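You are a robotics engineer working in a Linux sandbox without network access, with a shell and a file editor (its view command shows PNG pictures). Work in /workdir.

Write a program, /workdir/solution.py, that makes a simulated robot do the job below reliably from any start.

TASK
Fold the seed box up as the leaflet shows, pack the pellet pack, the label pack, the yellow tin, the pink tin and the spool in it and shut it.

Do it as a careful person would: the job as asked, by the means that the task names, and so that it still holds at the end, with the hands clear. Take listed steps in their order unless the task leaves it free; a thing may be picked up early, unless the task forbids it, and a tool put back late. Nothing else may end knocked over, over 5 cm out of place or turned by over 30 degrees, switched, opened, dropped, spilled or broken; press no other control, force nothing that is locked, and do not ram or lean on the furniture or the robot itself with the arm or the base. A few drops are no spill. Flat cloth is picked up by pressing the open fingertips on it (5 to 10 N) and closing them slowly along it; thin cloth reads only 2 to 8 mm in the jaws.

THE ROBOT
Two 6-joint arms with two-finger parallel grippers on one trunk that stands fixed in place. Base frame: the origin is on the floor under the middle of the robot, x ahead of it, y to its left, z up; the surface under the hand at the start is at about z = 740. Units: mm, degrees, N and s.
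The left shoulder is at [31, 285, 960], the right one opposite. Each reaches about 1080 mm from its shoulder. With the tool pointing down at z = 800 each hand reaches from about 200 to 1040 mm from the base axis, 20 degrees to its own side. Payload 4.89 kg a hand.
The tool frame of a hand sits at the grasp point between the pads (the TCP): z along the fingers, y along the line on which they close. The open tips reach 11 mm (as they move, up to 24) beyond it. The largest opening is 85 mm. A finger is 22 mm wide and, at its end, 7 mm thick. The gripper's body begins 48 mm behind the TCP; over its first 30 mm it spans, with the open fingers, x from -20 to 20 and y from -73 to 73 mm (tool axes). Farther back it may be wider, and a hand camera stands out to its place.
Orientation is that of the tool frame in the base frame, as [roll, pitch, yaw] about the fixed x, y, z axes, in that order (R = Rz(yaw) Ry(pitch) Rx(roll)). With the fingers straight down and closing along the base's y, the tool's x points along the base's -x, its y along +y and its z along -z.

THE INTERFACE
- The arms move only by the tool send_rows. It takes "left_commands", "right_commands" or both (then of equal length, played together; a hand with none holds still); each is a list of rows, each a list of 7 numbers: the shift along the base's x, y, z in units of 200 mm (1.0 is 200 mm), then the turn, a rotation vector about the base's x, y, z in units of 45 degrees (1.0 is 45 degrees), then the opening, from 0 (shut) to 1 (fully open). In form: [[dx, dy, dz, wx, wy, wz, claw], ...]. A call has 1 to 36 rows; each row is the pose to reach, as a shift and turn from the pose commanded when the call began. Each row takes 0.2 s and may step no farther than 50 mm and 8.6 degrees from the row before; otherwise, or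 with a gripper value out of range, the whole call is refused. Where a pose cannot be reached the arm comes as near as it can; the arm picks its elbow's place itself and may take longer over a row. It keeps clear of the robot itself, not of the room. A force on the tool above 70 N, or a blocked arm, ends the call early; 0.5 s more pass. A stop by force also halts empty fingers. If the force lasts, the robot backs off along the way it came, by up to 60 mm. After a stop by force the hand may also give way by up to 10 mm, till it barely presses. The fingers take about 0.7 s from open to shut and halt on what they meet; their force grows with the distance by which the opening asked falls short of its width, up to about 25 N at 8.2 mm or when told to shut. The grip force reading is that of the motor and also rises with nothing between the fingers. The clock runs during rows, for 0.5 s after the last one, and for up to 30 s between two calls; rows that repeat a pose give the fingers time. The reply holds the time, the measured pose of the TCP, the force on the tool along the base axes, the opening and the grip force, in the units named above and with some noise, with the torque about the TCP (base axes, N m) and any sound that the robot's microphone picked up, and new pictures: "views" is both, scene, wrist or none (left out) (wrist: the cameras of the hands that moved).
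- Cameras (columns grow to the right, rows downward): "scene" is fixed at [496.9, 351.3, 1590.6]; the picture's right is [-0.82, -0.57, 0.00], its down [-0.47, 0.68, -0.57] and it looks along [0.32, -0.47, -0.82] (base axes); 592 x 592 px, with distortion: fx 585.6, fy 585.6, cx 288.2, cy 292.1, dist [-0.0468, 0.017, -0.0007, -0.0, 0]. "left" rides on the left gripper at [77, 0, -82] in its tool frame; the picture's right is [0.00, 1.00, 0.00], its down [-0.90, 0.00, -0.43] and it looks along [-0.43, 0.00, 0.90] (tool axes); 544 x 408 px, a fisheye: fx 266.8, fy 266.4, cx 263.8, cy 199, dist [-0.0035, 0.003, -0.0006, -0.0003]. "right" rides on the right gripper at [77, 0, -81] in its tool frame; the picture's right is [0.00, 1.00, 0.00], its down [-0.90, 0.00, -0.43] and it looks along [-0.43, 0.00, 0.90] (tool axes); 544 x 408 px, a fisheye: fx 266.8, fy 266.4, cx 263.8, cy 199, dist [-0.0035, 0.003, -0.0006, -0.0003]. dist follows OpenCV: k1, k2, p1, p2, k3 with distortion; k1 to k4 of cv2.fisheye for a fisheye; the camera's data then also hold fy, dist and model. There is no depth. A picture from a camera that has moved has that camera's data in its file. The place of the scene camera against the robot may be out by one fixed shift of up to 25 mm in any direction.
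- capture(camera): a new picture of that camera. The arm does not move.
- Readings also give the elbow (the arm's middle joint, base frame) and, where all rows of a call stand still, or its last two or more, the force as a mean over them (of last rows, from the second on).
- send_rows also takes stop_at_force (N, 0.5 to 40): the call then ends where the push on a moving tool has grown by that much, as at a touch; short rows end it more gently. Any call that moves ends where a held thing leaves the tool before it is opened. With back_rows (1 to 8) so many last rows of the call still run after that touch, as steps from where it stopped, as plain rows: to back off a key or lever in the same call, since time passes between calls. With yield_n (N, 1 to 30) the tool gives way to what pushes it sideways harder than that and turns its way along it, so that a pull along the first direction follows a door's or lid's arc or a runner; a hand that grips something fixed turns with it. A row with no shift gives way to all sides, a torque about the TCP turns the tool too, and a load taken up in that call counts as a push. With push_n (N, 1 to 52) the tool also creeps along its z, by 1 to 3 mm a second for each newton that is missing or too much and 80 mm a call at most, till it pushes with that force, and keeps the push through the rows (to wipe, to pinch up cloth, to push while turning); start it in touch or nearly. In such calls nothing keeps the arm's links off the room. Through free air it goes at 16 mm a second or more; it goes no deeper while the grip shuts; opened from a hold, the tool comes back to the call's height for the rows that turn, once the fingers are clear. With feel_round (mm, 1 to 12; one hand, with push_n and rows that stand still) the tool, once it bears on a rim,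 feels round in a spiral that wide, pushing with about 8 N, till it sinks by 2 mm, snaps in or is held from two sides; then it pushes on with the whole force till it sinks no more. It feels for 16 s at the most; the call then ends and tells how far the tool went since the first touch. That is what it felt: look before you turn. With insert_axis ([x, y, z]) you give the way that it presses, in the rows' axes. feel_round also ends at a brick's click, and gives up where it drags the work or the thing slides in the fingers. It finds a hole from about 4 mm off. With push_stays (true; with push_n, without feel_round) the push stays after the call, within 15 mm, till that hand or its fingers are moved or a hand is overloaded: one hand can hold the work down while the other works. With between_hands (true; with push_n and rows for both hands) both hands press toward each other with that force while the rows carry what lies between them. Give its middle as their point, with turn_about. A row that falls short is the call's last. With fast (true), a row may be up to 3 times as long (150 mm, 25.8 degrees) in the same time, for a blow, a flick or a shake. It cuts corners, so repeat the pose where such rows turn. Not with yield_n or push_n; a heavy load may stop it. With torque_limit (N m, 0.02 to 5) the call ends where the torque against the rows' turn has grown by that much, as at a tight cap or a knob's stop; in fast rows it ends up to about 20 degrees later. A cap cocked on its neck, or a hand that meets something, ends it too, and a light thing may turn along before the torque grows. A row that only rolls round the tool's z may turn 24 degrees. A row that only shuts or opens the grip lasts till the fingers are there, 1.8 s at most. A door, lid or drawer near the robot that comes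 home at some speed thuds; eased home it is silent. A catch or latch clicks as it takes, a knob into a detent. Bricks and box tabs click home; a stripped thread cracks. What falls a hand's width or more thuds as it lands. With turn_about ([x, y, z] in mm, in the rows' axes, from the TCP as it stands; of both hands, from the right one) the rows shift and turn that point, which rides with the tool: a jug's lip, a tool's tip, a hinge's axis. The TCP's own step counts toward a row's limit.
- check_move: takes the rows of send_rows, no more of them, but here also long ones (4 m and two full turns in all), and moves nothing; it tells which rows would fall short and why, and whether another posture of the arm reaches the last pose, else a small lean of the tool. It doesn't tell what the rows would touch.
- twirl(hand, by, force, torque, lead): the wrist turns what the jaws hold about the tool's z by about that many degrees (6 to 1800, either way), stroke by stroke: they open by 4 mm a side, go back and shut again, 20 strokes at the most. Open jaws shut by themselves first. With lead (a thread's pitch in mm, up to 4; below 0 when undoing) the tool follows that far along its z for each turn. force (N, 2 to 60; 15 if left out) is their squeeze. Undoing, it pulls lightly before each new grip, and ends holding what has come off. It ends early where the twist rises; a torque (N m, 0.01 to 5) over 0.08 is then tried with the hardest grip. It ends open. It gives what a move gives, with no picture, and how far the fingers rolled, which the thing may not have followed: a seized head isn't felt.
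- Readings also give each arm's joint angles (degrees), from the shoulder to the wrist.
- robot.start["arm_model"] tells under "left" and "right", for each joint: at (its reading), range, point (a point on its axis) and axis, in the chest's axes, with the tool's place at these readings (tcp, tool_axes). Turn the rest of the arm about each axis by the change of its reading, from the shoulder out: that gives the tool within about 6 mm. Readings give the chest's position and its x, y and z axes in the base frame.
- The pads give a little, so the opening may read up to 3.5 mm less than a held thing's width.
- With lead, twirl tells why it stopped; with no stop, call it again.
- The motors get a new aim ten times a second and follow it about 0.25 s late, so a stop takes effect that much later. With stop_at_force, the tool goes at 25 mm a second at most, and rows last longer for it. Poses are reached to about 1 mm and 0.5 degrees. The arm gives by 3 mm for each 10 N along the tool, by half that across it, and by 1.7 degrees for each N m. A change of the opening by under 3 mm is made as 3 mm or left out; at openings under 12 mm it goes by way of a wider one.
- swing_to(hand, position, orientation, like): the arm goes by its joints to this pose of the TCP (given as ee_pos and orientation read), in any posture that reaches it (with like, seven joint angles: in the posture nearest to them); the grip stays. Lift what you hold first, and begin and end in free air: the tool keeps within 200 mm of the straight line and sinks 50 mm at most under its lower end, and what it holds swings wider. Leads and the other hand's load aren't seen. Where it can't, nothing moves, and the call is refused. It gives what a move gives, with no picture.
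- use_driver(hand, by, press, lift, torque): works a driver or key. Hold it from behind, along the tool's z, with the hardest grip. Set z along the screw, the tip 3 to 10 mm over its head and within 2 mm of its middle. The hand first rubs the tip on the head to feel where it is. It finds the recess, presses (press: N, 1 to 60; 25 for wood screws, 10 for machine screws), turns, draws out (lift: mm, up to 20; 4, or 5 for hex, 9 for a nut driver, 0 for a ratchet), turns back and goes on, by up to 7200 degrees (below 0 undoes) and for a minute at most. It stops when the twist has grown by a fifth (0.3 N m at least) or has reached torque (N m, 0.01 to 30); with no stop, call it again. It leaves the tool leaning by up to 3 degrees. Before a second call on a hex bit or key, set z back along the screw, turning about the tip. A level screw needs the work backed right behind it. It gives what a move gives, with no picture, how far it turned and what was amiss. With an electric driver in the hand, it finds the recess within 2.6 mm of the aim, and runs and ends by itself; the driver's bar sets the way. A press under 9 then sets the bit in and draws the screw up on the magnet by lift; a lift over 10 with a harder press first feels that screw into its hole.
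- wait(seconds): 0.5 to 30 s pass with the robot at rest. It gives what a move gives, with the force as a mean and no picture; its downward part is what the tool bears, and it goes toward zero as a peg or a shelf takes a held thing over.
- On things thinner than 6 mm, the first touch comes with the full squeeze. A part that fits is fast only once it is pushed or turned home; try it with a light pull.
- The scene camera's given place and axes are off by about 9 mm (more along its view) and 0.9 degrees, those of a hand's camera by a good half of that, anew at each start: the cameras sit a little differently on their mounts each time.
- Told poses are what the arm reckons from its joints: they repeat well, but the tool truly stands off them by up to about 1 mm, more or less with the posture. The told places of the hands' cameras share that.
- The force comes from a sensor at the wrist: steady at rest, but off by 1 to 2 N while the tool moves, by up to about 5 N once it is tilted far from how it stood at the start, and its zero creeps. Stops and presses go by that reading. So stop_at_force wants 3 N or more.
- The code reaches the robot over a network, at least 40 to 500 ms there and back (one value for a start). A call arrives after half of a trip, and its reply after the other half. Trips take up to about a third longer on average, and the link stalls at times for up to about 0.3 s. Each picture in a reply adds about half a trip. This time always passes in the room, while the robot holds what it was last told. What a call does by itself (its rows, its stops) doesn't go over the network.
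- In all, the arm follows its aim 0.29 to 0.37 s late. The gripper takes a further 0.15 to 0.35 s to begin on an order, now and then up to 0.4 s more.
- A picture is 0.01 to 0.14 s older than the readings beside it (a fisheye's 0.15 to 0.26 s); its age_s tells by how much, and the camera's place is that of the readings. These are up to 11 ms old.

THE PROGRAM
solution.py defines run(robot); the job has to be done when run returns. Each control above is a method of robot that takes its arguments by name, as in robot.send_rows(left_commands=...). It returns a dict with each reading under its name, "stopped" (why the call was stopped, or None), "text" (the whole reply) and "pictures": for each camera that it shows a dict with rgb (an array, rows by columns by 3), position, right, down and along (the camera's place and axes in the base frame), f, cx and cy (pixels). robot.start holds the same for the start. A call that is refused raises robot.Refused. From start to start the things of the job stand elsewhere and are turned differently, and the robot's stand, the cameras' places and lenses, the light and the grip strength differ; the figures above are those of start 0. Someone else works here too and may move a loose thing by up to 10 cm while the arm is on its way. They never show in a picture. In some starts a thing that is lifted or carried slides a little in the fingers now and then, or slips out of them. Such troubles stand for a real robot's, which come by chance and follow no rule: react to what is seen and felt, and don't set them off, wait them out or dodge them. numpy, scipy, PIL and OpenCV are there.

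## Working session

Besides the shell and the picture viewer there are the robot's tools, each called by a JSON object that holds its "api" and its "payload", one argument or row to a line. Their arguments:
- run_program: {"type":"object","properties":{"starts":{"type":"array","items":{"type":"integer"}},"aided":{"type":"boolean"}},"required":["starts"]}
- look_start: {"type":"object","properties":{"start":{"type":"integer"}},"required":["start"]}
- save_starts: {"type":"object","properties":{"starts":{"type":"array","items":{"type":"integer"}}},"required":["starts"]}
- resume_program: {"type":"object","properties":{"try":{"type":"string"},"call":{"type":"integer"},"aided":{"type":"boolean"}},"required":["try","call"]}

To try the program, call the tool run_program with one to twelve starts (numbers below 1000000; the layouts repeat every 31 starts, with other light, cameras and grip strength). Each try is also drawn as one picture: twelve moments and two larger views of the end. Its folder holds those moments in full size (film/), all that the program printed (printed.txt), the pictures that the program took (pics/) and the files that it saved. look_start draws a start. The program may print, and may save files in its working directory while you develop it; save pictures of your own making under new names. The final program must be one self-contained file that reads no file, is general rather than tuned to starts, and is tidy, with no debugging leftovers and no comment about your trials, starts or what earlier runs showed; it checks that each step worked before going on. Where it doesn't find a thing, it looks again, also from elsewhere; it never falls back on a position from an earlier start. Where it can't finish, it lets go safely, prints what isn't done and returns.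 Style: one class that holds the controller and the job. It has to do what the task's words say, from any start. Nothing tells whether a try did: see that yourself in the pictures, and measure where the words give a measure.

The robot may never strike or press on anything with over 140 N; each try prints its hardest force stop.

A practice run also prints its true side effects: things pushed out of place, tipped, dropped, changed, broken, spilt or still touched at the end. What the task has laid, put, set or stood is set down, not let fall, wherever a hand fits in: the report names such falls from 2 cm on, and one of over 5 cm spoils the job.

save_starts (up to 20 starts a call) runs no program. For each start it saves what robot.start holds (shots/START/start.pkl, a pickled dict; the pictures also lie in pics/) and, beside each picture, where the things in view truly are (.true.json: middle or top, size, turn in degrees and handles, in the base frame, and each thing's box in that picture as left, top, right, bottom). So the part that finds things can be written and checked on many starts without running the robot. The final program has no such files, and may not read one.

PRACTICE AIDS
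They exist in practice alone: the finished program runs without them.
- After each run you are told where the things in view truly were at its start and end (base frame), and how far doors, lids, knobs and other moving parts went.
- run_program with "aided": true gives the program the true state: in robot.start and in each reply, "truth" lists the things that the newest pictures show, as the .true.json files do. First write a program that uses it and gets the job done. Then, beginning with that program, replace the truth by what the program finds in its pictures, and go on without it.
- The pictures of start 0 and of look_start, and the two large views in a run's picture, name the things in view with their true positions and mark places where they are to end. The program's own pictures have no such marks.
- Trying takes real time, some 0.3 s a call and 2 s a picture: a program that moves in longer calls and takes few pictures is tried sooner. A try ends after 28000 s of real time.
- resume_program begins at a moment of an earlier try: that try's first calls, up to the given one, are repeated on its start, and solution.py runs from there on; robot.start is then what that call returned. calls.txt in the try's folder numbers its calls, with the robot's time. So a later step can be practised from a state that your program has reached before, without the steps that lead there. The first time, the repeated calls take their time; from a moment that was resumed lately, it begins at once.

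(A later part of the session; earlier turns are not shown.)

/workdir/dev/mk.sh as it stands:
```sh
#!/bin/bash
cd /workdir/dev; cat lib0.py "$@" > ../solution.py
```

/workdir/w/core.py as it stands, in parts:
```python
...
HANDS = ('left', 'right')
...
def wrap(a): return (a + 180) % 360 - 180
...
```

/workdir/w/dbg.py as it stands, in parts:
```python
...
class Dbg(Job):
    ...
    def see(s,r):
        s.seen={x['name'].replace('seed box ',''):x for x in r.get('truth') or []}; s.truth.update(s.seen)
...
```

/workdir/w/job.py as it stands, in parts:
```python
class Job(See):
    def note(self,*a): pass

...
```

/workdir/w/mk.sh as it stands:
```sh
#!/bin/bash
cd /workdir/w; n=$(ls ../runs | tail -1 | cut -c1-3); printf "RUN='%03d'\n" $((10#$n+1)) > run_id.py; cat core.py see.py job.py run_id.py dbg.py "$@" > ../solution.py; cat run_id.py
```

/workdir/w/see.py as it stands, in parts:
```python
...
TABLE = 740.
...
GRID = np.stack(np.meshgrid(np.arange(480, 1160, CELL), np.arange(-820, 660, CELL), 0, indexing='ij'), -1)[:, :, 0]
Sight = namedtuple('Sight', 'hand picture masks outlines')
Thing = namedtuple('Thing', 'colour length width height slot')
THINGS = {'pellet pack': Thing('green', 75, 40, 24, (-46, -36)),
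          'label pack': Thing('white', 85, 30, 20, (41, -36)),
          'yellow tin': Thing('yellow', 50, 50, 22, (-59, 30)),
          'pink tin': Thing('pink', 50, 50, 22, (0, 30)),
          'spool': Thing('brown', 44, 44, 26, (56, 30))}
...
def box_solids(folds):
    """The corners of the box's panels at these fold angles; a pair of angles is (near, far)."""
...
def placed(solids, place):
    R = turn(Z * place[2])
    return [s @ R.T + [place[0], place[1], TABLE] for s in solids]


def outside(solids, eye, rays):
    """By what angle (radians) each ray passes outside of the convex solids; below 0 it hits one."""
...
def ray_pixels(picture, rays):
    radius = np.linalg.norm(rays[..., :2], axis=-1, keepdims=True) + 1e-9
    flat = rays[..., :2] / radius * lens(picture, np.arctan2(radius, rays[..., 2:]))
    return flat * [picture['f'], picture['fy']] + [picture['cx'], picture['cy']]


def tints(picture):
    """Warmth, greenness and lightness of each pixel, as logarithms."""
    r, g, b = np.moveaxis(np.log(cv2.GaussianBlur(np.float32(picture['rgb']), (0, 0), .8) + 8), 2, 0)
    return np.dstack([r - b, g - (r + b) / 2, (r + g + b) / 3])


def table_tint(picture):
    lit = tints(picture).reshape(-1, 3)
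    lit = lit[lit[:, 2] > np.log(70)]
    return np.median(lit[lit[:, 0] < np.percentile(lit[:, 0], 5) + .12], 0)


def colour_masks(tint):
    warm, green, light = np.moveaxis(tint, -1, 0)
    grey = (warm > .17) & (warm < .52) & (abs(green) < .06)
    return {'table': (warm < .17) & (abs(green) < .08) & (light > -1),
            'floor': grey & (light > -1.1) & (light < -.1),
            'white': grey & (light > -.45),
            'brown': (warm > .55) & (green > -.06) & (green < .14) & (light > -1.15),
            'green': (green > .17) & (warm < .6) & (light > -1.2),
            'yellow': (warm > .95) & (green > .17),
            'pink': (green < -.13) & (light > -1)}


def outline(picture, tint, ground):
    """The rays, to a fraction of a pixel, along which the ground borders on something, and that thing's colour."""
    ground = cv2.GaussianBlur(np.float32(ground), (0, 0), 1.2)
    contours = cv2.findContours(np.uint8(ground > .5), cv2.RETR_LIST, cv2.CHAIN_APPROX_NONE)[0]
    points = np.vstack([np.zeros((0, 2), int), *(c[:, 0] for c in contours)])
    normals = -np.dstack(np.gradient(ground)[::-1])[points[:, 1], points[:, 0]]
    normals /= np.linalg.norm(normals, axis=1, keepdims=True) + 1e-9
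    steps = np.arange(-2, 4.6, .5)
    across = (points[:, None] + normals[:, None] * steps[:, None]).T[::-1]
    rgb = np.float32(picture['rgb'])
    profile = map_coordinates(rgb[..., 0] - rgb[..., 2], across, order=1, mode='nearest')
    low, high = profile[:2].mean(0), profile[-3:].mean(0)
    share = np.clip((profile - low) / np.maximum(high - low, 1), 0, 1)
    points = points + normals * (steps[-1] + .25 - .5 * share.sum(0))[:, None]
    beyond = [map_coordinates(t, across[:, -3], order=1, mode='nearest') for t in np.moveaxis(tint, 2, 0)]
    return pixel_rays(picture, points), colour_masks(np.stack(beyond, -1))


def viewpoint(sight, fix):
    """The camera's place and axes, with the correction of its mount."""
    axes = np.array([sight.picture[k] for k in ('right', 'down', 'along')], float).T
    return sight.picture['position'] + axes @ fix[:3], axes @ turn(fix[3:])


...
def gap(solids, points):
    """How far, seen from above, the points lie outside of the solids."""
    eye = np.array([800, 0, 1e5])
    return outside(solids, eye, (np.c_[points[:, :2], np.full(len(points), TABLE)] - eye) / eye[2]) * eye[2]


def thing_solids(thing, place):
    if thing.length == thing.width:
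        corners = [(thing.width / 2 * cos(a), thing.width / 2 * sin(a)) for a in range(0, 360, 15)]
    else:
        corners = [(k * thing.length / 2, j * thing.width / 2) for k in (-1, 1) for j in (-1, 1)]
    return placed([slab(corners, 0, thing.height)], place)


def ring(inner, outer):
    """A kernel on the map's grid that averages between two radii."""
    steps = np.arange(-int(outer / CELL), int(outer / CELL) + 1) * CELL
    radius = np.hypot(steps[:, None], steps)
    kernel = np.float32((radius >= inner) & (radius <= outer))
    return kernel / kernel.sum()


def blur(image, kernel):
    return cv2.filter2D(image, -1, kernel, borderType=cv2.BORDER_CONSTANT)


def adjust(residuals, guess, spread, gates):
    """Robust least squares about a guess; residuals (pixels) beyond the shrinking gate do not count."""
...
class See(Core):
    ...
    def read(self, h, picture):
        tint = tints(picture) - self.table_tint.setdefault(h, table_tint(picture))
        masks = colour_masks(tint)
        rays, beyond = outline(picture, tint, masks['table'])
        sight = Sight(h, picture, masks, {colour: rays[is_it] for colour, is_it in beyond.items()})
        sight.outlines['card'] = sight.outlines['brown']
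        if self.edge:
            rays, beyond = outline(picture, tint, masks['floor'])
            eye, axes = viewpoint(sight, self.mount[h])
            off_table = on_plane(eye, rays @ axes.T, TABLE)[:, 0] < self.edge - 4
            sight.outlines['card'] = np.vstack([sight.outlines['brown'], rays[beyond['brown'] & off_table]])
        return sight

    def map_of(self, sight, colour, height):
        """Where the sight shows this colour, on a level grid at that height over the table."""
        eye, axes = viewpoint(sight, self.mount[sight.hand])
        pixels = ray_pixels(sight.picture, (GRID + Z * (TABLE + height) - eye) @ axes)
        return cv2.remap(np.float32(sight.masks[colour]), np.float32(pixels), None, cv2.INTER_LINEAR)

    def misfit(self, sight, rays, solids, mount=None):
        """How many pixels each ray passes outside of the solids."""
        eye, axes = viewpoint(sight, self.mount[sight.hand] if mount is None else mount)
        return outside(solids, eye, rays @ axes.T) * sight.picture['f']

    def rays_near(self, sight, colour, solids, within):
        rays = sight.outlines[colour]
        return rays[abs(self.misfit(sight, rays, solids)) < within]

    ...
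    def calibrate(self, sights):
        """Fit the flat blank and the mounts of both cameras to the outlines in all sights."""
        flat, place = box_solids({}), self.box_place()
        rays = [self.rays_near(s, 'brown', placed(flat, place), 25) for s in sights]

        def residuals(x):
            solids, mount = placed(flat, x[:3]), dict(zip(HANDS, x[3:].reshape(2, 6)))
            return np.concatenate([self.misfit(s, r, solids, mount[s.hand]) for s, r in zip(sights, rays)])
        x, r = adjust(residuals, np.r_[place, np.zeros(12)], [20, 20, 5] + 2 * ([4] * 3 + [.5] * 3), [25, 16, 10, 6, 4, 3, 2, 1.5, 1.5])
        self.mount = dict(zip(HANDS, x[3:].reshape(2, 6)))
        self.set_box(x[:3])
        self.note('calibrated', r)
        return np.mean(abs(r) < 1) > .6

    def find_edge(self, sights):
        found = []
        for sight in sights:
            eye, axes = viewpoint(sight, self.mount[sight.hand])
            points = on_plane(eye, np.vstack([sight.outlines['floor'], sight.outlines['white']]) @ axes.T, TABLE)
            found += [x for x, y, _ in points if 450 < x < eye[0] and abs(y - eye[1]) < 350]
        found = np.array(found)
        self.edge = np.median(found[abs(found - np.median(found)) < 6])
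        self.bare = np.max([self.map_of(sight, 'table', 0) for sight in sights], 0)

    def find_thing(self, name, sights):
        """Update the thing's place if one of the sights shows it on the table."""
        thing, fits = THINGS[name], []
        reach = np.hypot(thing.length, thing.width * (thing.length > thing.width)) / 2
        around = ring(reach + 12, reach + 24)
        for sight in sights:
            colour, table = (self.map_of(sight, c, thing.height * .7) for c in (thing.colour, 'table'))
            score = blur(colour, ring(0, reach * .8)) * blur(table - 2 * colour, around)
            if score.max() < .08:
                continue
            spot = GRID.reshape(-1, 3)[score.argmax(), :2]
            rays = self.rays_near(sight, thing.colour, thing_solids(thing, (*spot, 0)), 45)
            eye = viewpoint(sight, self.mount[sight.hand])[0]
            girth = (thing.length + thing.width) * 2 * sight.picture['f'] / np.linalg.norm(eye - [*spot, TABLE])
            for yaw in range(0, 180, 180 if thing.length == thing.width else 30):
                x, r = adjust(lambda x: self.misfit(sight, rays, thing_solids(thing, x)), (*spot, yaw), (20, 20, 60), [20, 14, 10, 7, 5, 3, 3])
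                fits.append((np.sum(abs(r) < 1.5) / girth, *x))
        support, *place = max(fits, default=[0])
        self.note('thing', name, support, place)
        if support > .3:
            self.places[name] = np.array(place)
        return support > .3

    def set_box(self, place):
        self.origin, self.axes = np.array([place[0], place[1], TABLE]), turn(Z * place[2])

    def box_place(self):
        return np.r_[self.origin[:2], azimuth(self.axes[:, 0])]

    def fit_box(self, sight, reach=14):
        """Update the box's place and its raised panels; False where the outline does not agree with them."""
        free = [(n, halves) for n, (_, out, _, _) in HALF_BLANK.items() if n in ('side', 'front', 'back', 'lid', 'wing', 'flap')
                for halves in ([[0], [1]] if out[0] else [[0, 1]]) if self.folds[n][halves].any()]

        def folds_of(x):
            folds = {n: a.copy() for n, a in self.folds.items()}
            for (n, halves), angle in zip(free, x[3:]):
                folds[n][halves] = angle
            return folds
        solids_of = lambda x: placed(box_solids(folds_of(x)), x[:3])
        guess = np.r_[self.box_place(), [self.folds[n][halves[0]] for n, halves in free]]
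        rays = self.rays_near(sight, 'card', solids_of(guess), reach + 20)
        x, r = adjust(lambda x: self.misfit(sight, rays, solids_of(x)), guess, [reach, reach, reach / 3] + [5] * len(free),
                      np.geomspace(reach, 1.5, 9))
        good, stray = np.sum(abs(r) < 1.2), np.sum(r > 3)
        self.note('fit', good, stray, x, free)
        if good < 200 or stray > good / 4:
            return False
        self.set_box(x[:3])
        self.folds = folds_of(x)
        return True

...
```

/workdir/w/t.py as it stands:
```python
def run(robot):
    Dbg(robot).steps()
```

{"api": "run_program", "payload": {
  "starts": [9,25,24],
  "aided": true
}}

```text
start 9: the program ran to its end; ended at 60 s after 31 calls; force stops 0; side effects: none; picture: runs/037_start9/film.png
truly, at the start (base frame, mm): seed box middle [752.0, -245.0, 741.0], turned 173.0 degrees; pellet pack middle [655.0, 28.0, 752.0], turned -159.0 degrees; seed box inside top [752.0, -247.0, 743.0], turned 173.0 degrees; label pack middle [860.0, 242.0, 750.0], turned 96.0 degrees; yellow tin middle [898.0, 75.0, 751.0], turned -42.0 degrees; pink tin middle [952.0, -24.0, 751.0], turned 1.0 degrees; spool middle [638.0, 169.0, 753.0], turned 156.0 degrees; seed box right back ear middle [612.0, -340.0, 741.0], turned to 0.0 degrees (shut 90.0, open 0.0); seed box right side middle [626.0, -229.0, 741.0], turned to 0.0 degrees (shut 90.0, open 0.0); seed box right lid wing middle [608.0, -451.0, 741.0], turned to 0.0 degrees (shut 90.0, open 0.0); seed box back wall middle [738.0, -356.0, 741.0], turned to -0.0 degrees (shut 90.0, open 0.0); seed box right front ear middle [640.0, -117.0, 741.0], turned to -0.0 degrees (shut 90.0, open 0.0); seed box lid middle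 [724.0, -462.0, 741.0], turned to 0.0 degrees (shut 90.0, open 0.0); seed box front wall middle [766.0, -134.0, 741.0], turned to -0.0 degrees (shut 90.0, open 0.0); seed box lid flap middle [712.0, -564.0, 741.0], turned to 0.0 degrees (shut 90.0, open 0.0); seed box wall top middle [770.0, -105.0, 741.0], turned to -0.0 degrees (shut 90.0, open 0.0)
truly, at the end (base frame, mm): seed box middle [662.0, -228.0, 742.0], turned 180.0 degrees; pellet pack middle [655.0, 28.0, 752.0], turned -159.0 degrees; seed box inside top [662.0, -230.0, 743.0], turned 180.0 degrees; label pack middle [860.0, 242.0, 750.0], turned 96.0 degrees; yellow tin middle [898.0, 75.0, 751.0], turned -42.0 degrees; pink tin middle [952.0, -24.0, 751.0], turned 1.0 degrees; spool middle [638.0, 169.0, 753.0], turned 156.0 degrees; seed box inner wall middle [663.0, -59.0, 741.0], turned to 0.0 degrees (shut 90.0, open 0.0); seed box wall top middle [663.0, -87.0, 742.0], turned to -0.0 degrees (shut 90.0, open 0.0); seed box front wall middle [663.0, -116.0, 742.0], turned to 0.0 degrees (shut 90.0, open 0.0); seed box right front ear middle [536.0, -115.0, 742.0], turned to 0.0 degrees (shut 90.0, open 0.0); seed box back wall middle [662.0, -341.0, 742.0], turned to -0.0 degrees (shut 90.0, open 0.0); seed box left back ear middle [789.0, -341.0, 742.0], turned to 0.0 degrees (shut 90.0, open 0.0); seed box left side middle [790.0, -229.0, 742.0], turned to 0.0 degrees (shut 90.0, open 0.0); seed box left front ear middle [790.0, -117.0, 742.0], turned to 0.0 degrees (shut 90.0, open 0.0); seed box right back ear middle [535.0, -339.0, 742.0], turned to 0.0 degrees (shut 90.0, open 0.0)
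truly, parts that move: seed box right back ear turns from 90 (shut) to 0 (open) degrees: 0 at the start, 0 to 0 on the way, 0 at the end; seed box right side turns from 90 (shut) to 0 (open) degrees: 0 at the start, 0 to 0 on the way, 0 at the end; seed box right lid wing turns from 90 (shut) to 0 (open) degrees: 0 at the start, 0 to 0 on the way, 0 at the end; seed box back wall turns from 90 (shut) to 0 (open) degrees: -0 at the start, -0 to -0 on the way, -0 at the end; seed box right front ear turns from 90 (shut) to 0 (open) degrees: -0 at the start, -0 to -0 on the way, 0 at the end; seed box lid turns from 90 (shut) to 0 (open) degrees: 0 at the start, 0 to 0 on the way, 0 at the end; seed box front wall turns from 90 (shut) to 0 (open) degrees: -0 at the start, -0 to -0 on the way, 0 at the end; seed box lid flap turns from 90 (shut) to 0 (open) degrees: 0 at the start, 0 to 0 on the way, 0 at the end

start 25: the program ran to its end; ended at 103 s after 66 calls; force stops 0; side effects: none; picture: runs/037_start25/film.png
truly, at the start (base frame, mm): seed box middle [827.0, -211.0, 741.0], turned -164.0 degrees; pellet pack middle [936.0, 61.0, 752.0], turned -113.0 degrees; seed box inside top [827.0, -213.0, 743.0], turned -164.0 degrees; label pack middle [820.0, 123.0, 750.0], turned -28.0 degrees; yellow tin middle [653.0, -71.0, 751.0], turned 9.0 degrees; pink tin middle [707.0, 38.0, 751.0], turned -99.0 degrees; spool middle [637.0, 145.0, 753.0], turned -4.0 degrees; seed box right side middle [704.0, -245.0, 741.0], turned to 0.0 degrees (shut 90.0, open 0.0); seed box right front ear middle [674.0, -137.0, 741.0], turned to -0.0 degrees (shut 90.0, open 0.0); seed box right back ear middle [734.0, -353.0, 741.0], turned to 0.0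 degrees (shut 90.0, open 0.0)
truly, at the end (base frame, mm): seed box middle [827.0, -211.0, 741.0], turned -164.0 degrees; pellet pack middle [936.0, 61.0, 752.0], turned -113.0 degrees; seed box inside top [827.0, -213.0, 743.0], turned -164.0 degrees; label pack middle [820.0, 123.0, 750.0], turned -28.0 degrees; yellow tin middle [653.0, -71.0, 751.0], turned 9.0 degrees; pink tin middle [707.0, 38.0, 751.0], turned -99.0 degrees; spool middle [637.0, 145.0, 753.0], turned -4.0 degrees; seed box right lid wing middle [774.0, -457.0, 741.0], turned to 0.0 degrees (shut 90.0, open 0.0); seed box lid flap middle [913.0, -521.0, 741.0], turned to 0.0 degrees (shut 90.0, open 0.0); seed box lid middle [886.0, -422.0, 741.0], turned to 0.0 degrees (shut 90.0, open 0.0); seed box right back ear middle [734.0, -353.0, 741.0], turned to 0.0 degrees (shut 90.0, open 0.0); seed box back wall middle [857.0, -319.0, 741.0], turned to -0.0 degrees (shut 90.0, open 0.0); seed box left lid wing middle [999.0, -394.0, 741.0], turned to 0.0 degrees (shut 90.0, open 0.0); seed box left back ear middle [979.0, -285.0, 741.0], turned to 0.0 degrees (shut 90.0, open 0.0); seed box right side middle [704.0, -245.0, 741.0], turned to 0.0 degrees (shut 90.0, open 0.0); seed box left side middle [949.0, -177.0, 741.0], turned to 0.0 degrees (shut 90.0, open 0.0)
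truly, parts that move: seed box right side turns from 90 (shut) to 0 (open) degrees: 0 at the start, 0 to 0 on the way, 0 at the end; seed box right front ear turns from 90 (shut) to 0 (open) degrees: -0 at the start, -0 to -0 on the way, -0 at the end; seed box right back ear turns from 90 (shut) to 0 (open) degrees: 0 at the start, 0 to 0 on the way, 0 at the end; seed box back wall turns from 90 (shut) to 0 (open) degrees: -0 at the start, -0 to -0 on the way, -0 at the end; seed box front wall turns from 90 (shut) to 0 (open) degrees: -0 at the start, -0 to -0 on the way, -0 at the end; seed box wall top turns from 90 (shut) to 0 (open) degrees: -0 at the start, -0 to -0 on the way, -0 at the end; seed box inner wall turns from 90 (shut) to 0 (open) degrees: -0 at the start, -0 to -0 on the way, -0 at the end; seed box right lid wing turns from 90 (shut) to 0 (open) degrees: 0 at the start, 0 to 0 on the way, 0 at the end
FAILED place_blank the yellow tin is not to be seen

start 24: the program ran to its end; ended at 58 s after 31 calls; force stops 0; side effects: none; picture: runs/037_start24/film.png
truly, at the start (base frame, mm): seed box middle [820.0, -201.0, 741.0], turned -176.0 degrees; pellet pack middle [906.0, 216.0, 752.0], turned -98.0 degrees; seed box inside top [820.0, -203.0, 743.0], turned -176.0 degrees; label pack middle [752.0, 227.0, 750.0], turned -116.0 degrees; yellow tin middle [984.0, 22.0, 751.0], turned 83.0 degrees; pink tin middle [796.0, 83.0, 751.0], turned -75.0 degrees; spool middle [918.0, 95.0, 753.0], turned -26.0 degrees; seed box right side middle [693.0, -210.0, 741.0], turned to 0.0 degrees (shut 90.0, open 0.0); seed box right back ear middle [701.0, -321.0, 741.0], turned to 0.0 degrees (shut 90.0, open 0.0);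 seed box right front ear middle [685.0, -98.0, 741.0], turned to -0.0 degrees (shut 90.0, open 0.0); seed box back wall middle [828.0, -313.0, 741.0], turned to -0.0 degrees (shut 90.0, open 0.0); seed box front wall middle [812.0, -89.0, 741.0], turned to -0.0 degrees (shut 90.0, open 0.0); seed box wall top middle [810.0, -60.0, 741.0], turned to -0.0 degrees (shut 90.0, open 0.0); seed box inner wall middle [808.0, -32.0, 741.0], turned to -0.0 degrees (shut 90.0, open 0.0); seed box right lid wing middle [719.0, -431.0, 741.0], turned to 0.0 degrees (shut 90.0, open 0.0); seed box lid middle [836.0, -420.0, 741.0], turned to 0.0 degrees (shut 90.0, open 0.0)
truly, at the end (base frame, mm): seed box middle [713.0, -230.0, 742.0], turned 180.0 degrees; pellet pack middle [906.0, 216.0, 752.0], turned -98.0 degrees; seed box inside top [713.0, -232.0, 743.0], turned 180.0 degrees; label pack middle [752.0, 227.0, 750.0], turned -116.0 degrees; yellow tin middle [984.0, 22.0, 751.0], turned 83.0 degrees; pink tin middle [796.0, 83.0, 751.0], turned -75.0 degrees; spool middle [918.0, 95.0, 753.0], turned -26.0 degrees; seed box inner wall middle [713.0, -60.0, 741.0], turned to 0.0 degrees (shut 90.0, open 0.0); seed box wall top middle [713.0, -89.0, 742.0], turned to -0.0 degrees (shut 90.0, open 0.0); seed box front wall middle [713.0, -118.0, 742.0], turned to 0.0 degrees (shut 90.0, open 0.0); seed box right front ear middle [586.0, -117.0, 742.0], turned to 0.0 degrees (shut 90.0, open 0.0); seed box back wall middle [712.0, -342.0, 742.0], turned to -0.0 degrees (shut 90.0, open 0.0); seed box left back ear middle [839.0, -342.0, 742.0], turned to 0.0 degrees (shut 90.0, open 0.0); seed box left side middle [840.0, -230.0, 742.0], turned to 0.0 degrees (shut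 90.0, open 0.0); seed box left front ear middle [840.0, -118.0, 742.0], turned to 0.0 degrees (shut 90.0, open 0.0); seed box right back ear middle [585.0, -342.0, 742.0], turned to 0.0 degrees (shut 90.0, open 0.0)
truly, parts that move: seed box right side turns from 90 (shut) to 0 (open) degrees: 0 at the start, 0 to 0 on the way, 0 at the end; seed box right back ear turns from 90 (shut) to 0 (open) degrees: 0 at the start, 0 to 0 on the way, 0 at the end; seed box right front ear turns from 90 (shut) to 0 (open) degrees: -0 at the start, -0 to -0 on the way, 0 at the end; seed box back wall turns from 90 (shut) to 0 (open) degrees: -0 at the start, -0 to -0 on the way, -0 at the end; seed box front wall turns from 90 (shut) to 0 (open) degrees: -0 at the start, -0 to -0 on the way, 0 at the end; seed box wall top turns from 90 (shut) to 0 (open) degrees: -0 at the start, -0 to -0 on the way, -0 at the end; seed box inner wall turns from 90 (shut) to 0 (open) degrees: -0 at the start, -0 to 0.1 on the way, 0 at the end; seed box right lid wing turns from 90 (shut) to 0 (open) degrees: 0 at the start, 0 to 0.1 on the way, 0.1 at the end
```

```bash
cd /workdir/w/log; for k in 9 25 24; do echo "--- $k"; cut -c1-190 037_$k.txt | grep -v "   look"; done
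```

```text
--- 9
=== survey after call 0 t=0.0 edge=None
#13 calibrated t=23 err [-0.1 -0.6 -0.1] in 1.00 [-0.9  0.6  5.6 -0.1  0.3 -0.4] [-2.5 -1.6  3.5  0.2  0.7  0.1]
#13 thing t=23 pellet pack 1.07 [654.5  26.9  21.1] err [-0.5 -1.1  0.1]
#13 thing t=23 label pack 1.03 [859.4 242.1  95.9] err [-0.6  0.1 -0.1]
#13 thing t=23 yellow tin 0.70 [897.7  75.2   0.6] err [-0.3  0.2  0. ]
#13 thing t=23 pink tin 0.91 [951.9 -25.    0.7] err [-0.1 -1.  -0. ]
#13 thing t=23 spool 0.96 [637.3 169.4  -4.1] err [-0.7  0.4  0. ]
=== place_blank after call 13 t=22.6 edge=589.4814848713931
#17 drag t=37 | L [ 123.7 -171.1    7.3] e[-1.9  0.   5.5] F[-4.3 -0.4  9.1] g0.0 | R [  3.5 255.    4.7] e[-2.2  0.7  5.8] F[-4.6  2.4  9.9] g0.0
#22 fit t=44 good 1017 stray 58 err [ 0.4 -1.4  0.2] 
#26 drag t=53 | L [   7.9 -166.5    7.4] e[-2.1 -0.4  5.6] F[-4.6 -1.4 10.3] g0.0 | R [-58.4 270.8   4.6] e[-1.8 -0.1  5.7] F[-4.  -0.3 11. ] g0.0
#31 fit t=60 good 1006 stray 51 err [ 0.5 -1.3 -0.2] 
=== end after call 31 t=59.8
--- 25
=== survey after call 0 t=0.0 edge=None
#13 calibrated t=22 err [ 1.3  0.3 -0.1] in 0.93 [ 7.8  3.3  9.7 -0.6  0.8 -0.3] [-1.3  5.4  4.9  0.2  0.5 -0.5]
#13 thing t=22 pellet pack 1.03 [934.5  61.7  68.5] err [-1.5  0.7  1.5]
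#13 thing t=22 label pack 0.93 [819.1 122.1 -27.6] err [-0.9 -0.9  0.4]
#13 thing t=22 yellow tin 0.34 [655.4 -73.   -0.3] err [ 2.4 -2.  -0. ]
#13 thing t=22 pink tin 0.88 [707.4  37.2  -3. ] err [ 0.4 -0.8 -0. ]
#13 thing t=22 spool 0.96 [636.1 144.2  -1.8] err [-0.9 -0.8  0. ]
=== place_blank after call 13 t=21.7 edge=591.2655384363588
#17 thing t=30 yellow tin 0.07 [651.4 -70.3   2.5] err [-1.6  0.7 -0. ]
#20 thing t=34 yellow tin 0.00 [648. -56.   0.] err [-5. 15. -0.]
#23 thing t=39 yellow tin 0.00 [] err ?
#26 thing t=42 yellow tin 0.00 [652. -76.   0.] err [-1. -5. -0.]
#29 thing t=47 yellow tin 0.15 [651.8 -72.9  -1.9] err [-1.2 -1.9 -0. ]
#32 thing t=52 yellow tin 0.33 [656.8 -72.4  -0.3] err [ 3.8 -1.4 -0. ]
#34 thing t=56 yellow tin 0.07 [652.5 -71.1   2.7] err [-0.5 -0.1 -0. ]
#37 thing t=60 yellow tin 0.00 [652. -60.   0.] err [-1. 11. -0.]
#40 thing t=64 yellow tin 0.00 [] err ?
#43 thing t=68 yellow tin 0.03 [651.  -76.4  -1.1] err [-2.  -5.4 -0. ]
#46 thing t=73 yellow tin 0.15 [651.8 -72.9   0.1] err [-1.2 -1.9 -0. ]
#49 thing t=78 yellow tin 0.38 [656.7 -72.1  -6.1] err [ 3.7 -1.1 -0. ]
#51 thing t=82 yellow tin 0.09 [652.3 -70.9   0.4] err [-0.7  0.1 -0. ]
#54 thing t=86 yellow tin 0.00 [648. -56.   0.] err [-5. 15. -0.]
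#57 thing t=90 yellow tin 0.00 [] err ?
#60 thing t=94 yellow tin 0.00 [648. -76.   0.] err [-5. -5. -0.]
#63 thing t=98 yellow tin 0.16 [651.9 -72.8  -0.6] err [-1.1 -1.8 -0. ]
#66 thing t=103 yellow tin 0.27 [656.8 -72.   -2. ] err [ 3.8 -1.  -0. ]
FAILED place_blank the yellow tin is not to be seen
--- 24
=== survey after call 0 t=0.0 edge=None
#13 calibrated t=21 err [ 1.2 -0.4  0.2] in 0.98 [ 1.   1.9  1.   0.2 -0.1  0. ] [-3.9 -1.6  7.   0.6 -0.2  0.3]
#13 thing t=21 pellet pack 0.99 [907.6 215.7  81.4] err [ 1.6 -0.3 -0.6]
#13 thing t=21 label pack 0.92 [751.7 225.7  64.1] err [-0.3 -1.3  0.1]
#13 thing t=21 yellow tin 0.23 [985.9  20.9  -1.2] err [ 1.9 -1.1 -0. ]
#13 thing t=21 pink tin 0.86 [796.3  82.3  -4.3] err [ 0.3 -0.7  0. ]
#13 thing t=21 spool 0.91 [918.8  94.8   0.2] err [ 0.8 -0.2  0. ]
=== place_blank after call 13 t=21.1 edge=641.1257492764088
#17 drag t=36 | L [  47.3 -140.2    6.9] e[-2.1 -0.7  5.2] F[-4.2 -2.   8.9] g0.0 | R [142.9 292.6   4.2] e[-1.7  0.3  5.3] F[-4.4 -0.6 10.5] g0.0
#22 fit t=42 good 965 stray 17 err [ 1.2 -0.9 -0.3] 
#26 drag t=51 | L [ -59.4 -170.     7.1] e[-0.5  1.5  5.4] F[0.5 2.1 7.8] g0.0 | R [  4.8 267.2   4.3] e[-2.1  1.5  5.4] F[-3.4  3.2  8.6] g0.0
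#31 fit t=58 good 1006 stray 22 err [ 0.8 -1.   0.1] 
=== end after call 31 t=57.6
```

```bash
cd /workdir/w && cat > off.py <<'E'
"""offline vision helpers"""
import pickle,glob,numpy as np,cv2
ns={}; exec(open('/workdir/w/core.py').read()+open('/workdir/w/see.py').read()+open('/workdir/w/job.py').read(),ns); globals().update({k:v for k,v in ns.items() if not k.startswith('__')})
np.set_printoptions(precision=2,suppress=True,linewidth=200)
def load(f):
    d=pickle.load(open(f if '/' in f else f'/workdir/w/log/{f}.pkl','rb')); s=Job.__new__(Job); s.__dict__.update(d['state']); s.seen=d['seen']
    return s,s.read(d['h'],d['picture'])
COL=dict(table=(0,0,160),floor=(90,90,90),white=(255,255,255),brown=(140,70,0),green=(0,255,0),yellow=(255,255,0),pink=(255,0,255))
def maskpic(sight):
    m=np.zeros_like(sight.picture['rgb'])
    for k,c in COL.items():
        if k in sight.masks: m[sight.masks[k]]=c
    return m
def px(s,sight,P):
    eye,axes=viewpoint(sight,s.mount[sight.hand]); return ray_pixels(sight.picture,(np.asarray(P,float)-eye)@axes)
def overlay(s,sight,solids,colour='card',k=2):
    im=cv2.resize(sight.picture['rgb'],None,fx=k,fy=k,interpolation=cv2.INTER_CUBIC)
    for so in solids:
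        n=len(so)
        eye=viewpoint(sight,s.mount[sight.hand])[0]; d=so-eye
        hull=so[cv2.convexHull(np.float32(d[:,:2]/-d[:,2:]),returnPoints=False)[:,0]]
        pts=np.vstack([np.linspace(a,b,12) for a,b in zip(hull,np.roll(hull,-1,0))])
        cv2.polylines(im,[np.int32((px(s,sight,pts)+.5)*k*8)],True,(0,255,255),1,cv2.LINE_AA,3)
    for p in ray_pixels(sight.picture,sight.outlines[colour]): im[min(int((p[1]+.5)*k),im.shape[0]-1),min(int((p[0]+.5)*k),im.shape[1]-1)]=(255,0,0)
    return im
def save(im,f='/workdir/v.png'): cv2.imwrite(f,np.ascontiguousarray(im[...,::-1]))
E
python - <<'E'
from off import *
rows=[]
for f in ['037_25_017','037_24_013']:
    s,si=load(f); rows.append(np.hstack([si.picture['rgb'],maskpic(si)]))
    t=tints(si.picture)-s.table_tint[si.hand]
    c=s.seen['yellow tin']['centre']; p=px(s,si,[c[0],c[1],762]).astype(int)
    print(f,p,s.table_tint[si.hand]); 
    for dx in range(-30,31,5): print(dx,t[p[1],p[0]+dx],si.picture['rgb'][p[1],p[0]+dx], '|', t[p[1]+dx,p[0]],si.picture['rgb'][p[1]+dx,p[0]])
save(np.vstack(rows))
E
```

```text
037_25_017 [248 183] [-0.33  0.    5.17]
-30 [1.01 0.24 0.14] [255 231 125] | [1.04 0.26 0.13] [255 231 122]
-25 [1.01 0.24 0.14] [255 231 125] | [1.04 0.26 0.13] [254 230 121]
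-20 [0.89 0.19 0.04] [219 202 123] | [1.04 0.26 0.13] [254 231 121]
-15 [ 0.87  0.17 -0.12] [180 164 105] | [0.51 0.07 0.34] [255 255 223]
-10 [0.98 0.22 0.07] [235 210 118] | [0.36 0.01 0.39] [255 255 251]
-5 [1.09 0.27 0.11] [254 227 115] | [0.43 0.04 0.36] [255 254 234]
0 [0.96 0.22 0.15] [251 228 126] | [0.96 0.22 0.15] [251 228 126]
5 [0.74 0.14 0.23] [249 233 157] | [1.06 0.26 0.1 ] [254 228 119]
10 [0.52 0.07 0.33] [255 255 221] | [ 0.98  0.21 -0.26] [158 140  82]
15 [0.98 0.22 0.13] [249 224 120] | [1.24 0.33 0.05] [254 223  97]
20 [1.18 0.3  0.07] [254 224 103] | [ 1.38  0.39 -0.01] [252 219  83]
25 [1.29 0.35 0.03] [253 221  92] | [ 1.49  0.42 -0.06] [252 216  73]
30 [1.34 0.37 0.01] [254 221  88] | [ 0.73  0.04 -0.78] [74 61 49]
037_24_013 [323 264] [-0.19  0.03  5.15]
-30 [ 0.24 -0.01 -1.16] [43 43 40] | [ 0.02 -0.    0.03] [153 173 184]
-25 [0.03 0.01 0.14] [175 197 207] | [ 0.03 -0.   -0.  ] [151 169 178]
-20 [0.05 0.   0.04] [157 175 183] | [ 0.08  0.01 -0.1 ] [138 155 160]
-15 [ 0.54  0.06 -0.14] [166 151 115] | [ 1.1   0.22 -0.51] [146 117  49]
-10 [1.16 0.37 0.01] [253 230  92] | [ 1.27  0.35 -0.27] [188 156  52]
-5 [0.52 0.13 0.3 ] [255 255 191] | [0.94 0.34 0.17] [254 254 114]
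0 [0.47 0.1  0.31] [255 255 205] | [0.47 0.1  0.31] [255 255 205]
5 [ 1.24  0.42 -0.  ] [234 211  66] | [1.13 0.39 0.08] [255 242  94]
10 [0.92 0.32 0.16] [255 252 119] | [0.65 0.2  0.21] [252 248 153]
15 [0.14 0.01 0.07] [165 178 180] | [ 0.04 -0.01  0.15] [176 195 206]
20 [ 0.03 -0.01  0.1 ] [166 184 197] | [ 0.03 -0.01  0.17] [181 201 214]
25 [-0.   -0.    0.08] [155 178 192] | [ 0.01 -0.01  0.18] [179 200 215]
30 [-0.01  0.    0.16] [176 201 216] | [ 0.04 -0.    0.21] [190 210 221]
```

View /workdir/v.png

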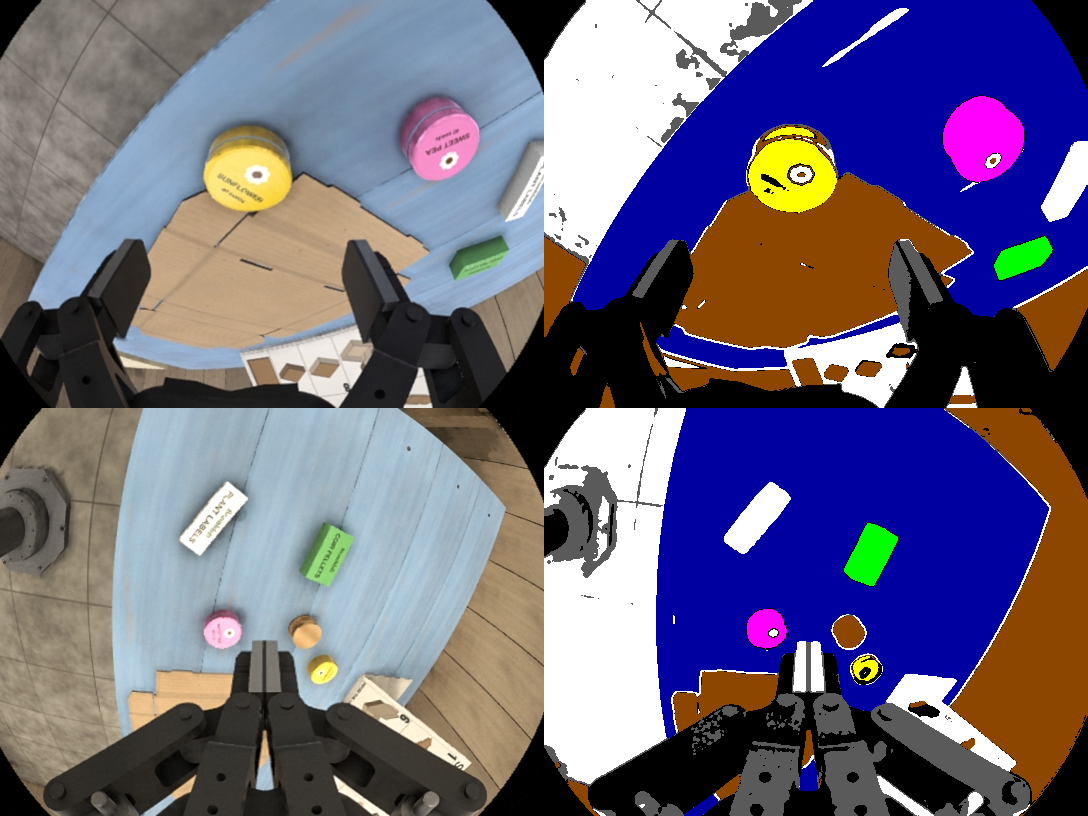

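```bash
cd /workdir/w && cat > stats.py <<'E'
from off import *
import json
S={n:[] for n in list(THINGS)+['card']}
for k in range(31):
    st=pickle.load(open(f'/workdir/shots/{k}/start.pkl','rb'))
    for h in HANDS:
        pic=st['pictures'][h]; T={t['name']:t for t in json.load(open(f'/workdir/shots/{k}/pics/000_{h}.true.json'))['things']}
        t=tints(pic)-table_tint(pic); si=Sight(h,pic,None,None); eye,axes=viewpoint(si,np.zeros(6))
        for n in S:
            b=T.get(n if n!='card' else 'seed box')
            if not b: continue
            th=THINGS.get(n,Thing('',200,200,3,0))
            g=np.array([(x*th.length*.3,y*th.width*.3,th.height) for x in np.linspace(-1,1,9) for y in np.linspace(-1,1,9)])
            P=placed([g],(*b['centre'][:2],b['yaw']))[0]; p=ray_pixels(pic,(P-eye)@axes).round().astype(int)
            if (p<3).any() or (p[:,0]>540).any() or (p[:,1]>235).any(): continue
            v=t[p[:,1],p[:,0]]; S[n].append((k,h,np.median(v,0),np.percentile(v,20,axis=0),np.percentile(v,80,axis=0)))
for n,L in S.items():
    M=np.array([l[2] for l in L]); print(n,len(L),'min',M.min(0),'med',np.median(M,0),'max',M.max(0),'p20min',np.min([l[3] for l in L],0),'p80max',np.max([l[4] for l in L],0))
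for n in('yellow tin','spool','label pack'):
    print(n,' '.join(f'{l[0]}:{l[2][0]:.2f},{l[2][1]:.2f},{l[2][2]:.1f}' for l in S[n]))
E
python stats.py
```

```text
pellet pack 11 min [ 0.03  0.   -0.3 ] med [ 0.33  0.29 -0.12] max [0.38 0.46 0.02] p20min [ 0.   -0.01 -0.42] p80max [0.4  0.48 0.07]
label pack 15 min [ 0.17 -0.04  0.08] med [ 0.27 -0.01  0.24] max [0.35 0.01 0.39] p20min [ 0.17 -0.04  0.03] p80max [0.36 0.02 0.46]
yellow tin 22 min [ 0.38  0.06 -0.34] med [0.81 0.22 0.09] max [1.37 0.38 0.19] p20min [ 0.3   0.01 -0.44] p80max [1.5  0.44 0.23]
pink tin 17 min [ 0.01 -0.35 -0.04] med [ 0.36 -0.26  0.16] max [ 0.47 -0.01  0.3 ] p20min [-0.02 -0.38 -0.27] p80max [ 0.48 -0.    0.32]
spool 15 min [-0.02  0.   -0.13] med [ 0.79  0.05 -0.06] max [ 0.83  0.05 -0.03] p20min [-0.02 -0.01 -0.38] p80max [0.85 0.07 0.03]
card 3 min [ 0.7   0.03 -0.08] med [ 0.71  0.03 -0.06] max [0.72 0.04 0.03] p20min [ 0.69  0.02 -0.1 ] p80max [0.73 0.04 0.04]
yellow tin 1:0.70,0.20,0.1 1:0.78,0.20,0.1 3:0.81,0.19,0.2 3:0.87,0.19,0.1 5:0.38,0.06,0.0 8:1.17,0.34,0.0 8:1.25,0.35,-0.1 10:1.23,0.36,-0.0 13:0.71,0.22,-0.0 15:0.80,0.22,0.2 15:0.81,0.24,0.1 16:1.37,0.38,0.0 16:0.74,0.23,0.1 17:0.81,0.20,0.2 17:0.59,0.12,0.1 20:1.07,0.31,0.0 20:1.01,0.27,0.0 25:0.90,0.16,-0.3 25:0.65,0.16,0.1 26:0.89,0.25,0.1 26:0.52,0.13,0.1 28:0.88,0.21,0.2
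spool 4:-0.02,0.00,-0.1 7:0.83,0.05,-0.1 7:0.75,0.05,-0.1 9:0.83,0.05,-0.1 9:0.76,0.04,-0.1 13:0.83,0.05,-0.1 13:0.75,0.05,-0.1 15:0.82,0.05,-0.0 15:0.79,0.05,-0.0 22:0.80,0.05,-0.1 25:0.74,0.03,-0.1 25:0.79,0.04,-0.0 29:0.83,0.05,-0.0 29:0.78,0.04,-0.1 30:0.82,0.05,-0.0
label pack 2:0.25,-0.00,0.3 2:0.24,0.01,0.2 3:0.35,-0.02,0.3 5:0.17,-0.04,0.1 16:0.34,-0.00,0.4 18:0.26,-0.01,0.2 18:0.23,-0.02,0.1 19:0.29,-0.01,0.4 22:0.28,-0.02,0.2 24:0.26,-0.01,0.2 24:0.28,-0.01,0.2 26:0.25,-0.01,0.1 27:0.27,-0.01,0.3 27:0.27,-0.01,0.3 30:0.28,0.01,0.3
```

```bash
cd /workdir/w && python - <<'E'
s=open('see.py').read()
a=s.index("def colour_masks"); b=s.index("def outline")
s=s[:a]+'''def colour_masks(tint):
    warm, green, light = np.moveaxis(tint, -1, 0)
    blue = warm < np.interp(light, [.1, .3], [.17, .1])
    grey = ~blue & (warm < .52) & (abs(green) < .06)
    return {'table': blue & (abs(green) < .08) & (light > -1),
            'floor': grey & (light > -1.1) & (light < -.1),
            'white': grey & (light > -.45),
            'brown': (warm > .55) & (green > -.06) & (green < .11) & (light > -1.15),
            'green': (green > .15) & (green > .6 * warm) & (light > -1.2),
            'yellow': (green > .11) & (green > .16 * warm) & (green < .5 * warm) & (light > -1.2),
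            'pink': (green < -.13) & (light > -1)}


'''+s[b:]
s=s.replace("""        sight = Sight(h, picture, masks, {colour: rays[is_it] for colour, is_it in beyond.items()})
        sight.outlines['card'] = sight.outlines['brown']
""","""        sight = Sight(h, picture, masks, {'any': rays, 'card': rays[beyond['brown']], 'grey': rays[beyond['floor'] | beyond['white']]})
""")
s=s.replace("np.vstack([sight.outlines['brown'], rays[beyond['brown'] & off_table]])","np.vstack([sight.outlines['card'], rays[beyond['brown'] & off_table]])")
s=s.replace("self.rays_near(s, 'brown', placed(flat, place), 25)","self.rays_near(s, 'card', placed(flat, place), 25)")
s=s.replace("np.vstack([sight.outlines['floor'], sight.outlines['white']]) @ axes.T","sight.outlines['grey'] @ axes.T")
a=s.index("    def find_thing"); b=s.index("    def set_box")
s=s[:a]+'''    def find_thing(self, name, sights):
        """Update the thing's place if one of the sights shows it on the table."""
        thing, fits = THINGS[name], []
        reach = np.hypot(thing.length, thing.width * (thing.length > thing.width)) / 2
        for sight in sights:
            colour, table = (self.map_of(sight, c, thing.height * .7) for c in (thing.colour, 'table'))
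            score = blur(colour, ring(0, reach * .8)) * blur(table - 2 * colour, ring(reach + 12, reach + 24))
            if score.max() < .05:
                continue
            spot = GRID.reshape(-1, 3)[score.argmax(), :2]
            rays = self.rays_near(sight, 'any', thing_solids(thing, (*spot, 0)), 45)
            eye = viewpoint(sight, self.mount[sight.hand])[0]
            scale = sight.picture['f'] / np.linalg.norm(eye - [*spot, TABLE])
            girth = scale * (thing.width * np.pi if thing.length == thing.width else 2 * (thing.length + thing.width))
            for yaw in range(0, 180, 180 if thing.length == thing.width else 30):
                x, r = adjust(lambda x: self.misfit(sight, rays, thing_solids(thing, x)), (*spot, yaw), (20, 20, 60),
                              np.geomspace(12 * scale, 3, 7))
                if colour[gap(thing_solids(thing, x), GRID.reshape(-1, 3)).reshape(colour.shape) < 0].mean() > .4:
                    fits.append((np.sum(abs(r) < 1.5) / girth, *x))
        support, *place = max(fits, default=[0])
        self.note('thing', name, support, place)
        if support > .4:
            self.places[name] = np.array(place)
        return support > .4

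'''+s[b:]
open('see.py','w').write(s)
E
cat > tt.py <<'E'
from off import *
import sys,time
fs=sorted(f for p in sys.argv[1:] for f in glob.glob(f'/workdir/w/log/{p}*.pkl'))
for f in fs:
    d=pickle.load(open(f,'rb'))
    if d['h']!='left': continue
    s,si=load(f); last=pickle.load(open(sorted(glob.glob(f[:-7]+'*.pkl'))[-1],'rb'))['state']; s.mount=last['mount']
    out=[]; t0=time.time()
    for n in THINGS:
        res=[]; s.note=lambda *a: res.append(a); s.find_thing(n,[si]); _,_,sup,pl=res[0]; b=s.seen.get(n)
        e=np.hypot(*(np.array(pl[:2])-b['centre'][:2])) if pl and b else None
        ea=abs(wrap(2*(pl[2]-b['yaw']))/2) if e is not None and 'pack' in n else 0
        out.append(f'{n[:3]} {sup:.2f} '+('   -    ' if not pl else 'FALSE   ' if e is None else f'{e:4.1f}/{ea:3.1f}')+('*' if b else ' '))
    print(f[-14:-4],' '.join(out),'%.1fs'%(time.time()-t0))
E
python tt.py 037
```

```text
037_24_002 pel 0.77  0.8/0.4* lab 0.92  1.3/0.1* yel 1.09  0.6/0.0* pin 1.09  0.8/0.0* spo 1.17  0.8/0.0* 0.3s
037_24_011 pel 0.65  0.8/0.2* lab 0.00    -    * yel 1.06  1.2/0.0* pin 1.01  1.7/0.0* spo 1.12  1.2/0.0* 0.3s
037_24_013 pel 0.99  1.7/0.1* lab 0.74  0.9/0.5* yel 1.03  1.9/0.0* pin 1.09  1.8/0.0* spo 1.11  2.1/0.0* 0.3s
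037_25_002 pel 1.03  1.7/1.5* lab 0.94  1.2/0.3* yel 0.83  1.2/0.0* pin 1.12  1.0/0.0* spo 1.10  2.6/0.0* 0.2s
037_25_011 pel 0.88  1.2/1.1* lab 0.89  0.9/0.5* yel 0.99  1.5/0.0* pin 1.11  1.3/0.0* spo 0.00    -    * 0.2s
037_25_013 pel 0.79  0.9/1.9* lab 0.82  1.7/0.4* yel 0.86  2.8/0.0* pin 1.10  2.1/0.0* spo 1.12  1.9/0.0* 0.3s
037_25_017 pel 0.92  5.2/1.6* lab 0.74  3.7/0.2* yel 0.61  0.7/0.0* pin 0.98  1.9/0.0* spo 0.26 234.1/0.0* 0.3s
037_25_020 pel 1.02  1.6/1.2* lab 0.91  1.3/0.1* yel 0.87  1.5/0.0* pin 1.10  0.8/0.0* spo 1.10  1.9/0.0* 0.2s
037_25_023 pel 0.87  1.3/2.0* lab 0.86  1.7/0.3* yel 0.00    -    * pin 0.70  3.0/0.0* spo 1.15  1.9/0.0* 0.2s
037_25_026 pel 0.87  0.9/0.9* lab 0.81  0.6/1.1* yel 0.92  1.8/0.0* pin 1.11  1.3/0.0* spo 1.15  2.1/0.0* 0.2s
037_25_029 pel 0.96  4.0/0.0* lab 0.85  3.4/0.7* yel 0.90  1.6/0.0* pin 1.09  2.6/0.0* spo 1.15  3.5/0.0* 0.3s
037_25_032 pel 0.90  3.1/1.8* lab 0.86  3.0/0.5* yel 0.71  4.0/0.0* pin 1.09  3.4/0.0* spo 0.67  2.3/0.0* 0.2s
037_25_034 pel 0.92  4.7/0.0* lab 0.74  3.2/0.1* yel 0.62  0.4/0.0* pin 0.99  1.5/0.0* spo 0.24 236.0/0.0* 0.2s
037_25_037 pel 1.02  2.0/0.8* lab 0.90  1.3/0.3* yel 0.88  0.9/0.0* pin 1.10  0.2/0.0* spo 1.10  1.6/0.0* 0.2s
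037_25_040 pel 0.87  1.2/1.6* lab 0.87  1.8/0.4* yel 0.00    -    * pin 0.72  2.6/0.0* spo 1.11  2.2/0.0* 0.2s
037_25_043 pel 0.88  0.9/0.9* lab 0.81  0.7/0.5* yel 0.92  1.7/0.0* pin 1.12  1.4/0.0* spo 1.15  2.1/0.0* 0.2s
037_25_046 pel 0.96  4.3/0.3* lab 0.84  3.5/0.4* yel 0.89  1.5/0.0* pin 1.09  2.8/0.0* spo 1.16  3.8/0.0* 0.2s
037_25_049 pel 0.90  2.9/1.7* lab 0.85  2.7/0.0* yel 0.71  3.6/0.0* pin 1.12  3.1/0.0* spo 0.65  1.8/0.0* 0.2s
037_25_051 pel 0.92  5.4/0.9* lab 0.75  3.8/0.1* yel 0.62  0.6/0.0* pin 0.98  1.9/0.0* spo 0.25 234.5/0.0* 0.2s
037_25_054 pel 1.02  1.6/1.0* lab 0.89  1.1/0.3* yel 0.85  1.2/0.0* pin 1.10  0.3/0.0* spo 1.10  1.7/0.0* 0.2s
037_25_057 pel 0.87  1.2/1.4* lab 0.87  1.8/0.5* yel 0.00    -    * pin 0.72  2.9/0.0* spo 1.12  2.0/0.0* 0.2s
037_25_060 pel 0.88  1.1/0.9* lab 0.81  0.9/0.3* yel 0.92  1.5/0.0* pin 1.11  1.6/0.0* spo 1.15  2.1/0.0* 0.2s
037_25_063 pel 0.96  4.2/0.9* lab 0.84  3.7/0.6* yel 0.90  1.5/0.0* pin 1.09  2.7/0.0* spo 1.16  3.7/0.0* 0.3s
037_25_066 pel 0.90  2.8/2.6* lab 0.86  2.8/0.1* yel 0.70  4.1/0.0* pin 1.10  3.2/0.0* spo 0.66  2.0/0.0* 0.2s
/037_9_002 pel 1.02  0.5/0.2* lab 1.03  1.5/0.0* yel 1.10  0.5/0.0* pin 1.11  0.9/0.0* spo 1.09  0.6/0.0* 0.2s
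/037_9_011 pel 1.00  1.0/0.1* lab 0.00    -    * yel 1.09  0.1/0.0* pin 1.04  0.6/0.0* spo 0.29 397.7/0.0* 0.2s
/037_9_013 pel 1.01  0.9/0.1* lab 1.04  0.5/1.0* yel 0.76  0.6/0.0* pin 0.00    -    * spo 1.11  1.2/0.0* 0.2s
```

```bash
cd /workdir/w && python - <<'E'
s=open('see.py').read()
s=s.replace("""            score = blur(colour, ring(0, reach * .8))""","""            if thing.colour == 'brown':
                colour[self.shadow_of(sight, self.box_now(), thing.height * .7)] = 0
            score = blur(colour, ring(0, reach * .8))""")
s=s.replace("""    def rays_near(""","""    def shadow_of(self, sight, solids, height):
        \"\"\"Where, on the grid at that height, the sight is in line with the solids.\"\"\"
        eye = viewpoint(sight, self.mount[sight.hand])[0]
        rays = GRID.reshape(-1, 3) + Z * (TABLE + height) - eye
        return outside(solids, eye, rays).reshape(GRID.shape[:2]) < 4

    def rays_near(""")
s=s.replace("""    def fit_box(""","""    def box_now(self):
        return placed(box_solids(self.folds), self.box_place())

    def fit_box(""")
s=s.replace("support > .4","support > .45")
open('see.py','w').write(s)
E
python tt.py 037_25_01 037_9; ./mk.sh t.py
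```

```text
037_25_011 pel 0.88  1.2/1.1* lab 0.89  0.9/0.5* yel 0.99  1.5/0.0* pin 1.11  1.3/0.0* spo 0.00    -    * 0.4s
037_25_013 pel 0.79  0.9/1.9* lab 0.82  1.7/0.4* yel 0.86  2.8/0.0* pin 1.10  2.1/0.0* spo 1.12  1.9/0.0* 0.4s
037_25_017 pel 0.92  5.2/1.6* lab 0.74  3.7/0.2* yel 0.61  0.7/0.0* pin 0.98  1.9/0.0* spo 0.00    -    * 0.3s
/037_9_002 pel 1.02  0.5/0.2* lab 1.03  1.5/0.0* yel 1.10  0.5/0.0* pin 1.11  0.9/0.0* spo 1.09  0.6/0.0* 0.3s
/037_9_011 pel 1.00  1.0/0.1* lab 0.00    -    * yel 1.09  0.1/0.0* pin 1.04  0.6/0.0* spo 0.27 312.6/0.0* 0.3s
/037_9_013 pel 1.01  0.9/0.1* lab 1.04  0.5/1.0* yel 0.76  0.6/0.0* pin 0.00    -    * spo 1.11  1.2/0.0* 0.3s
RUN='038'
```

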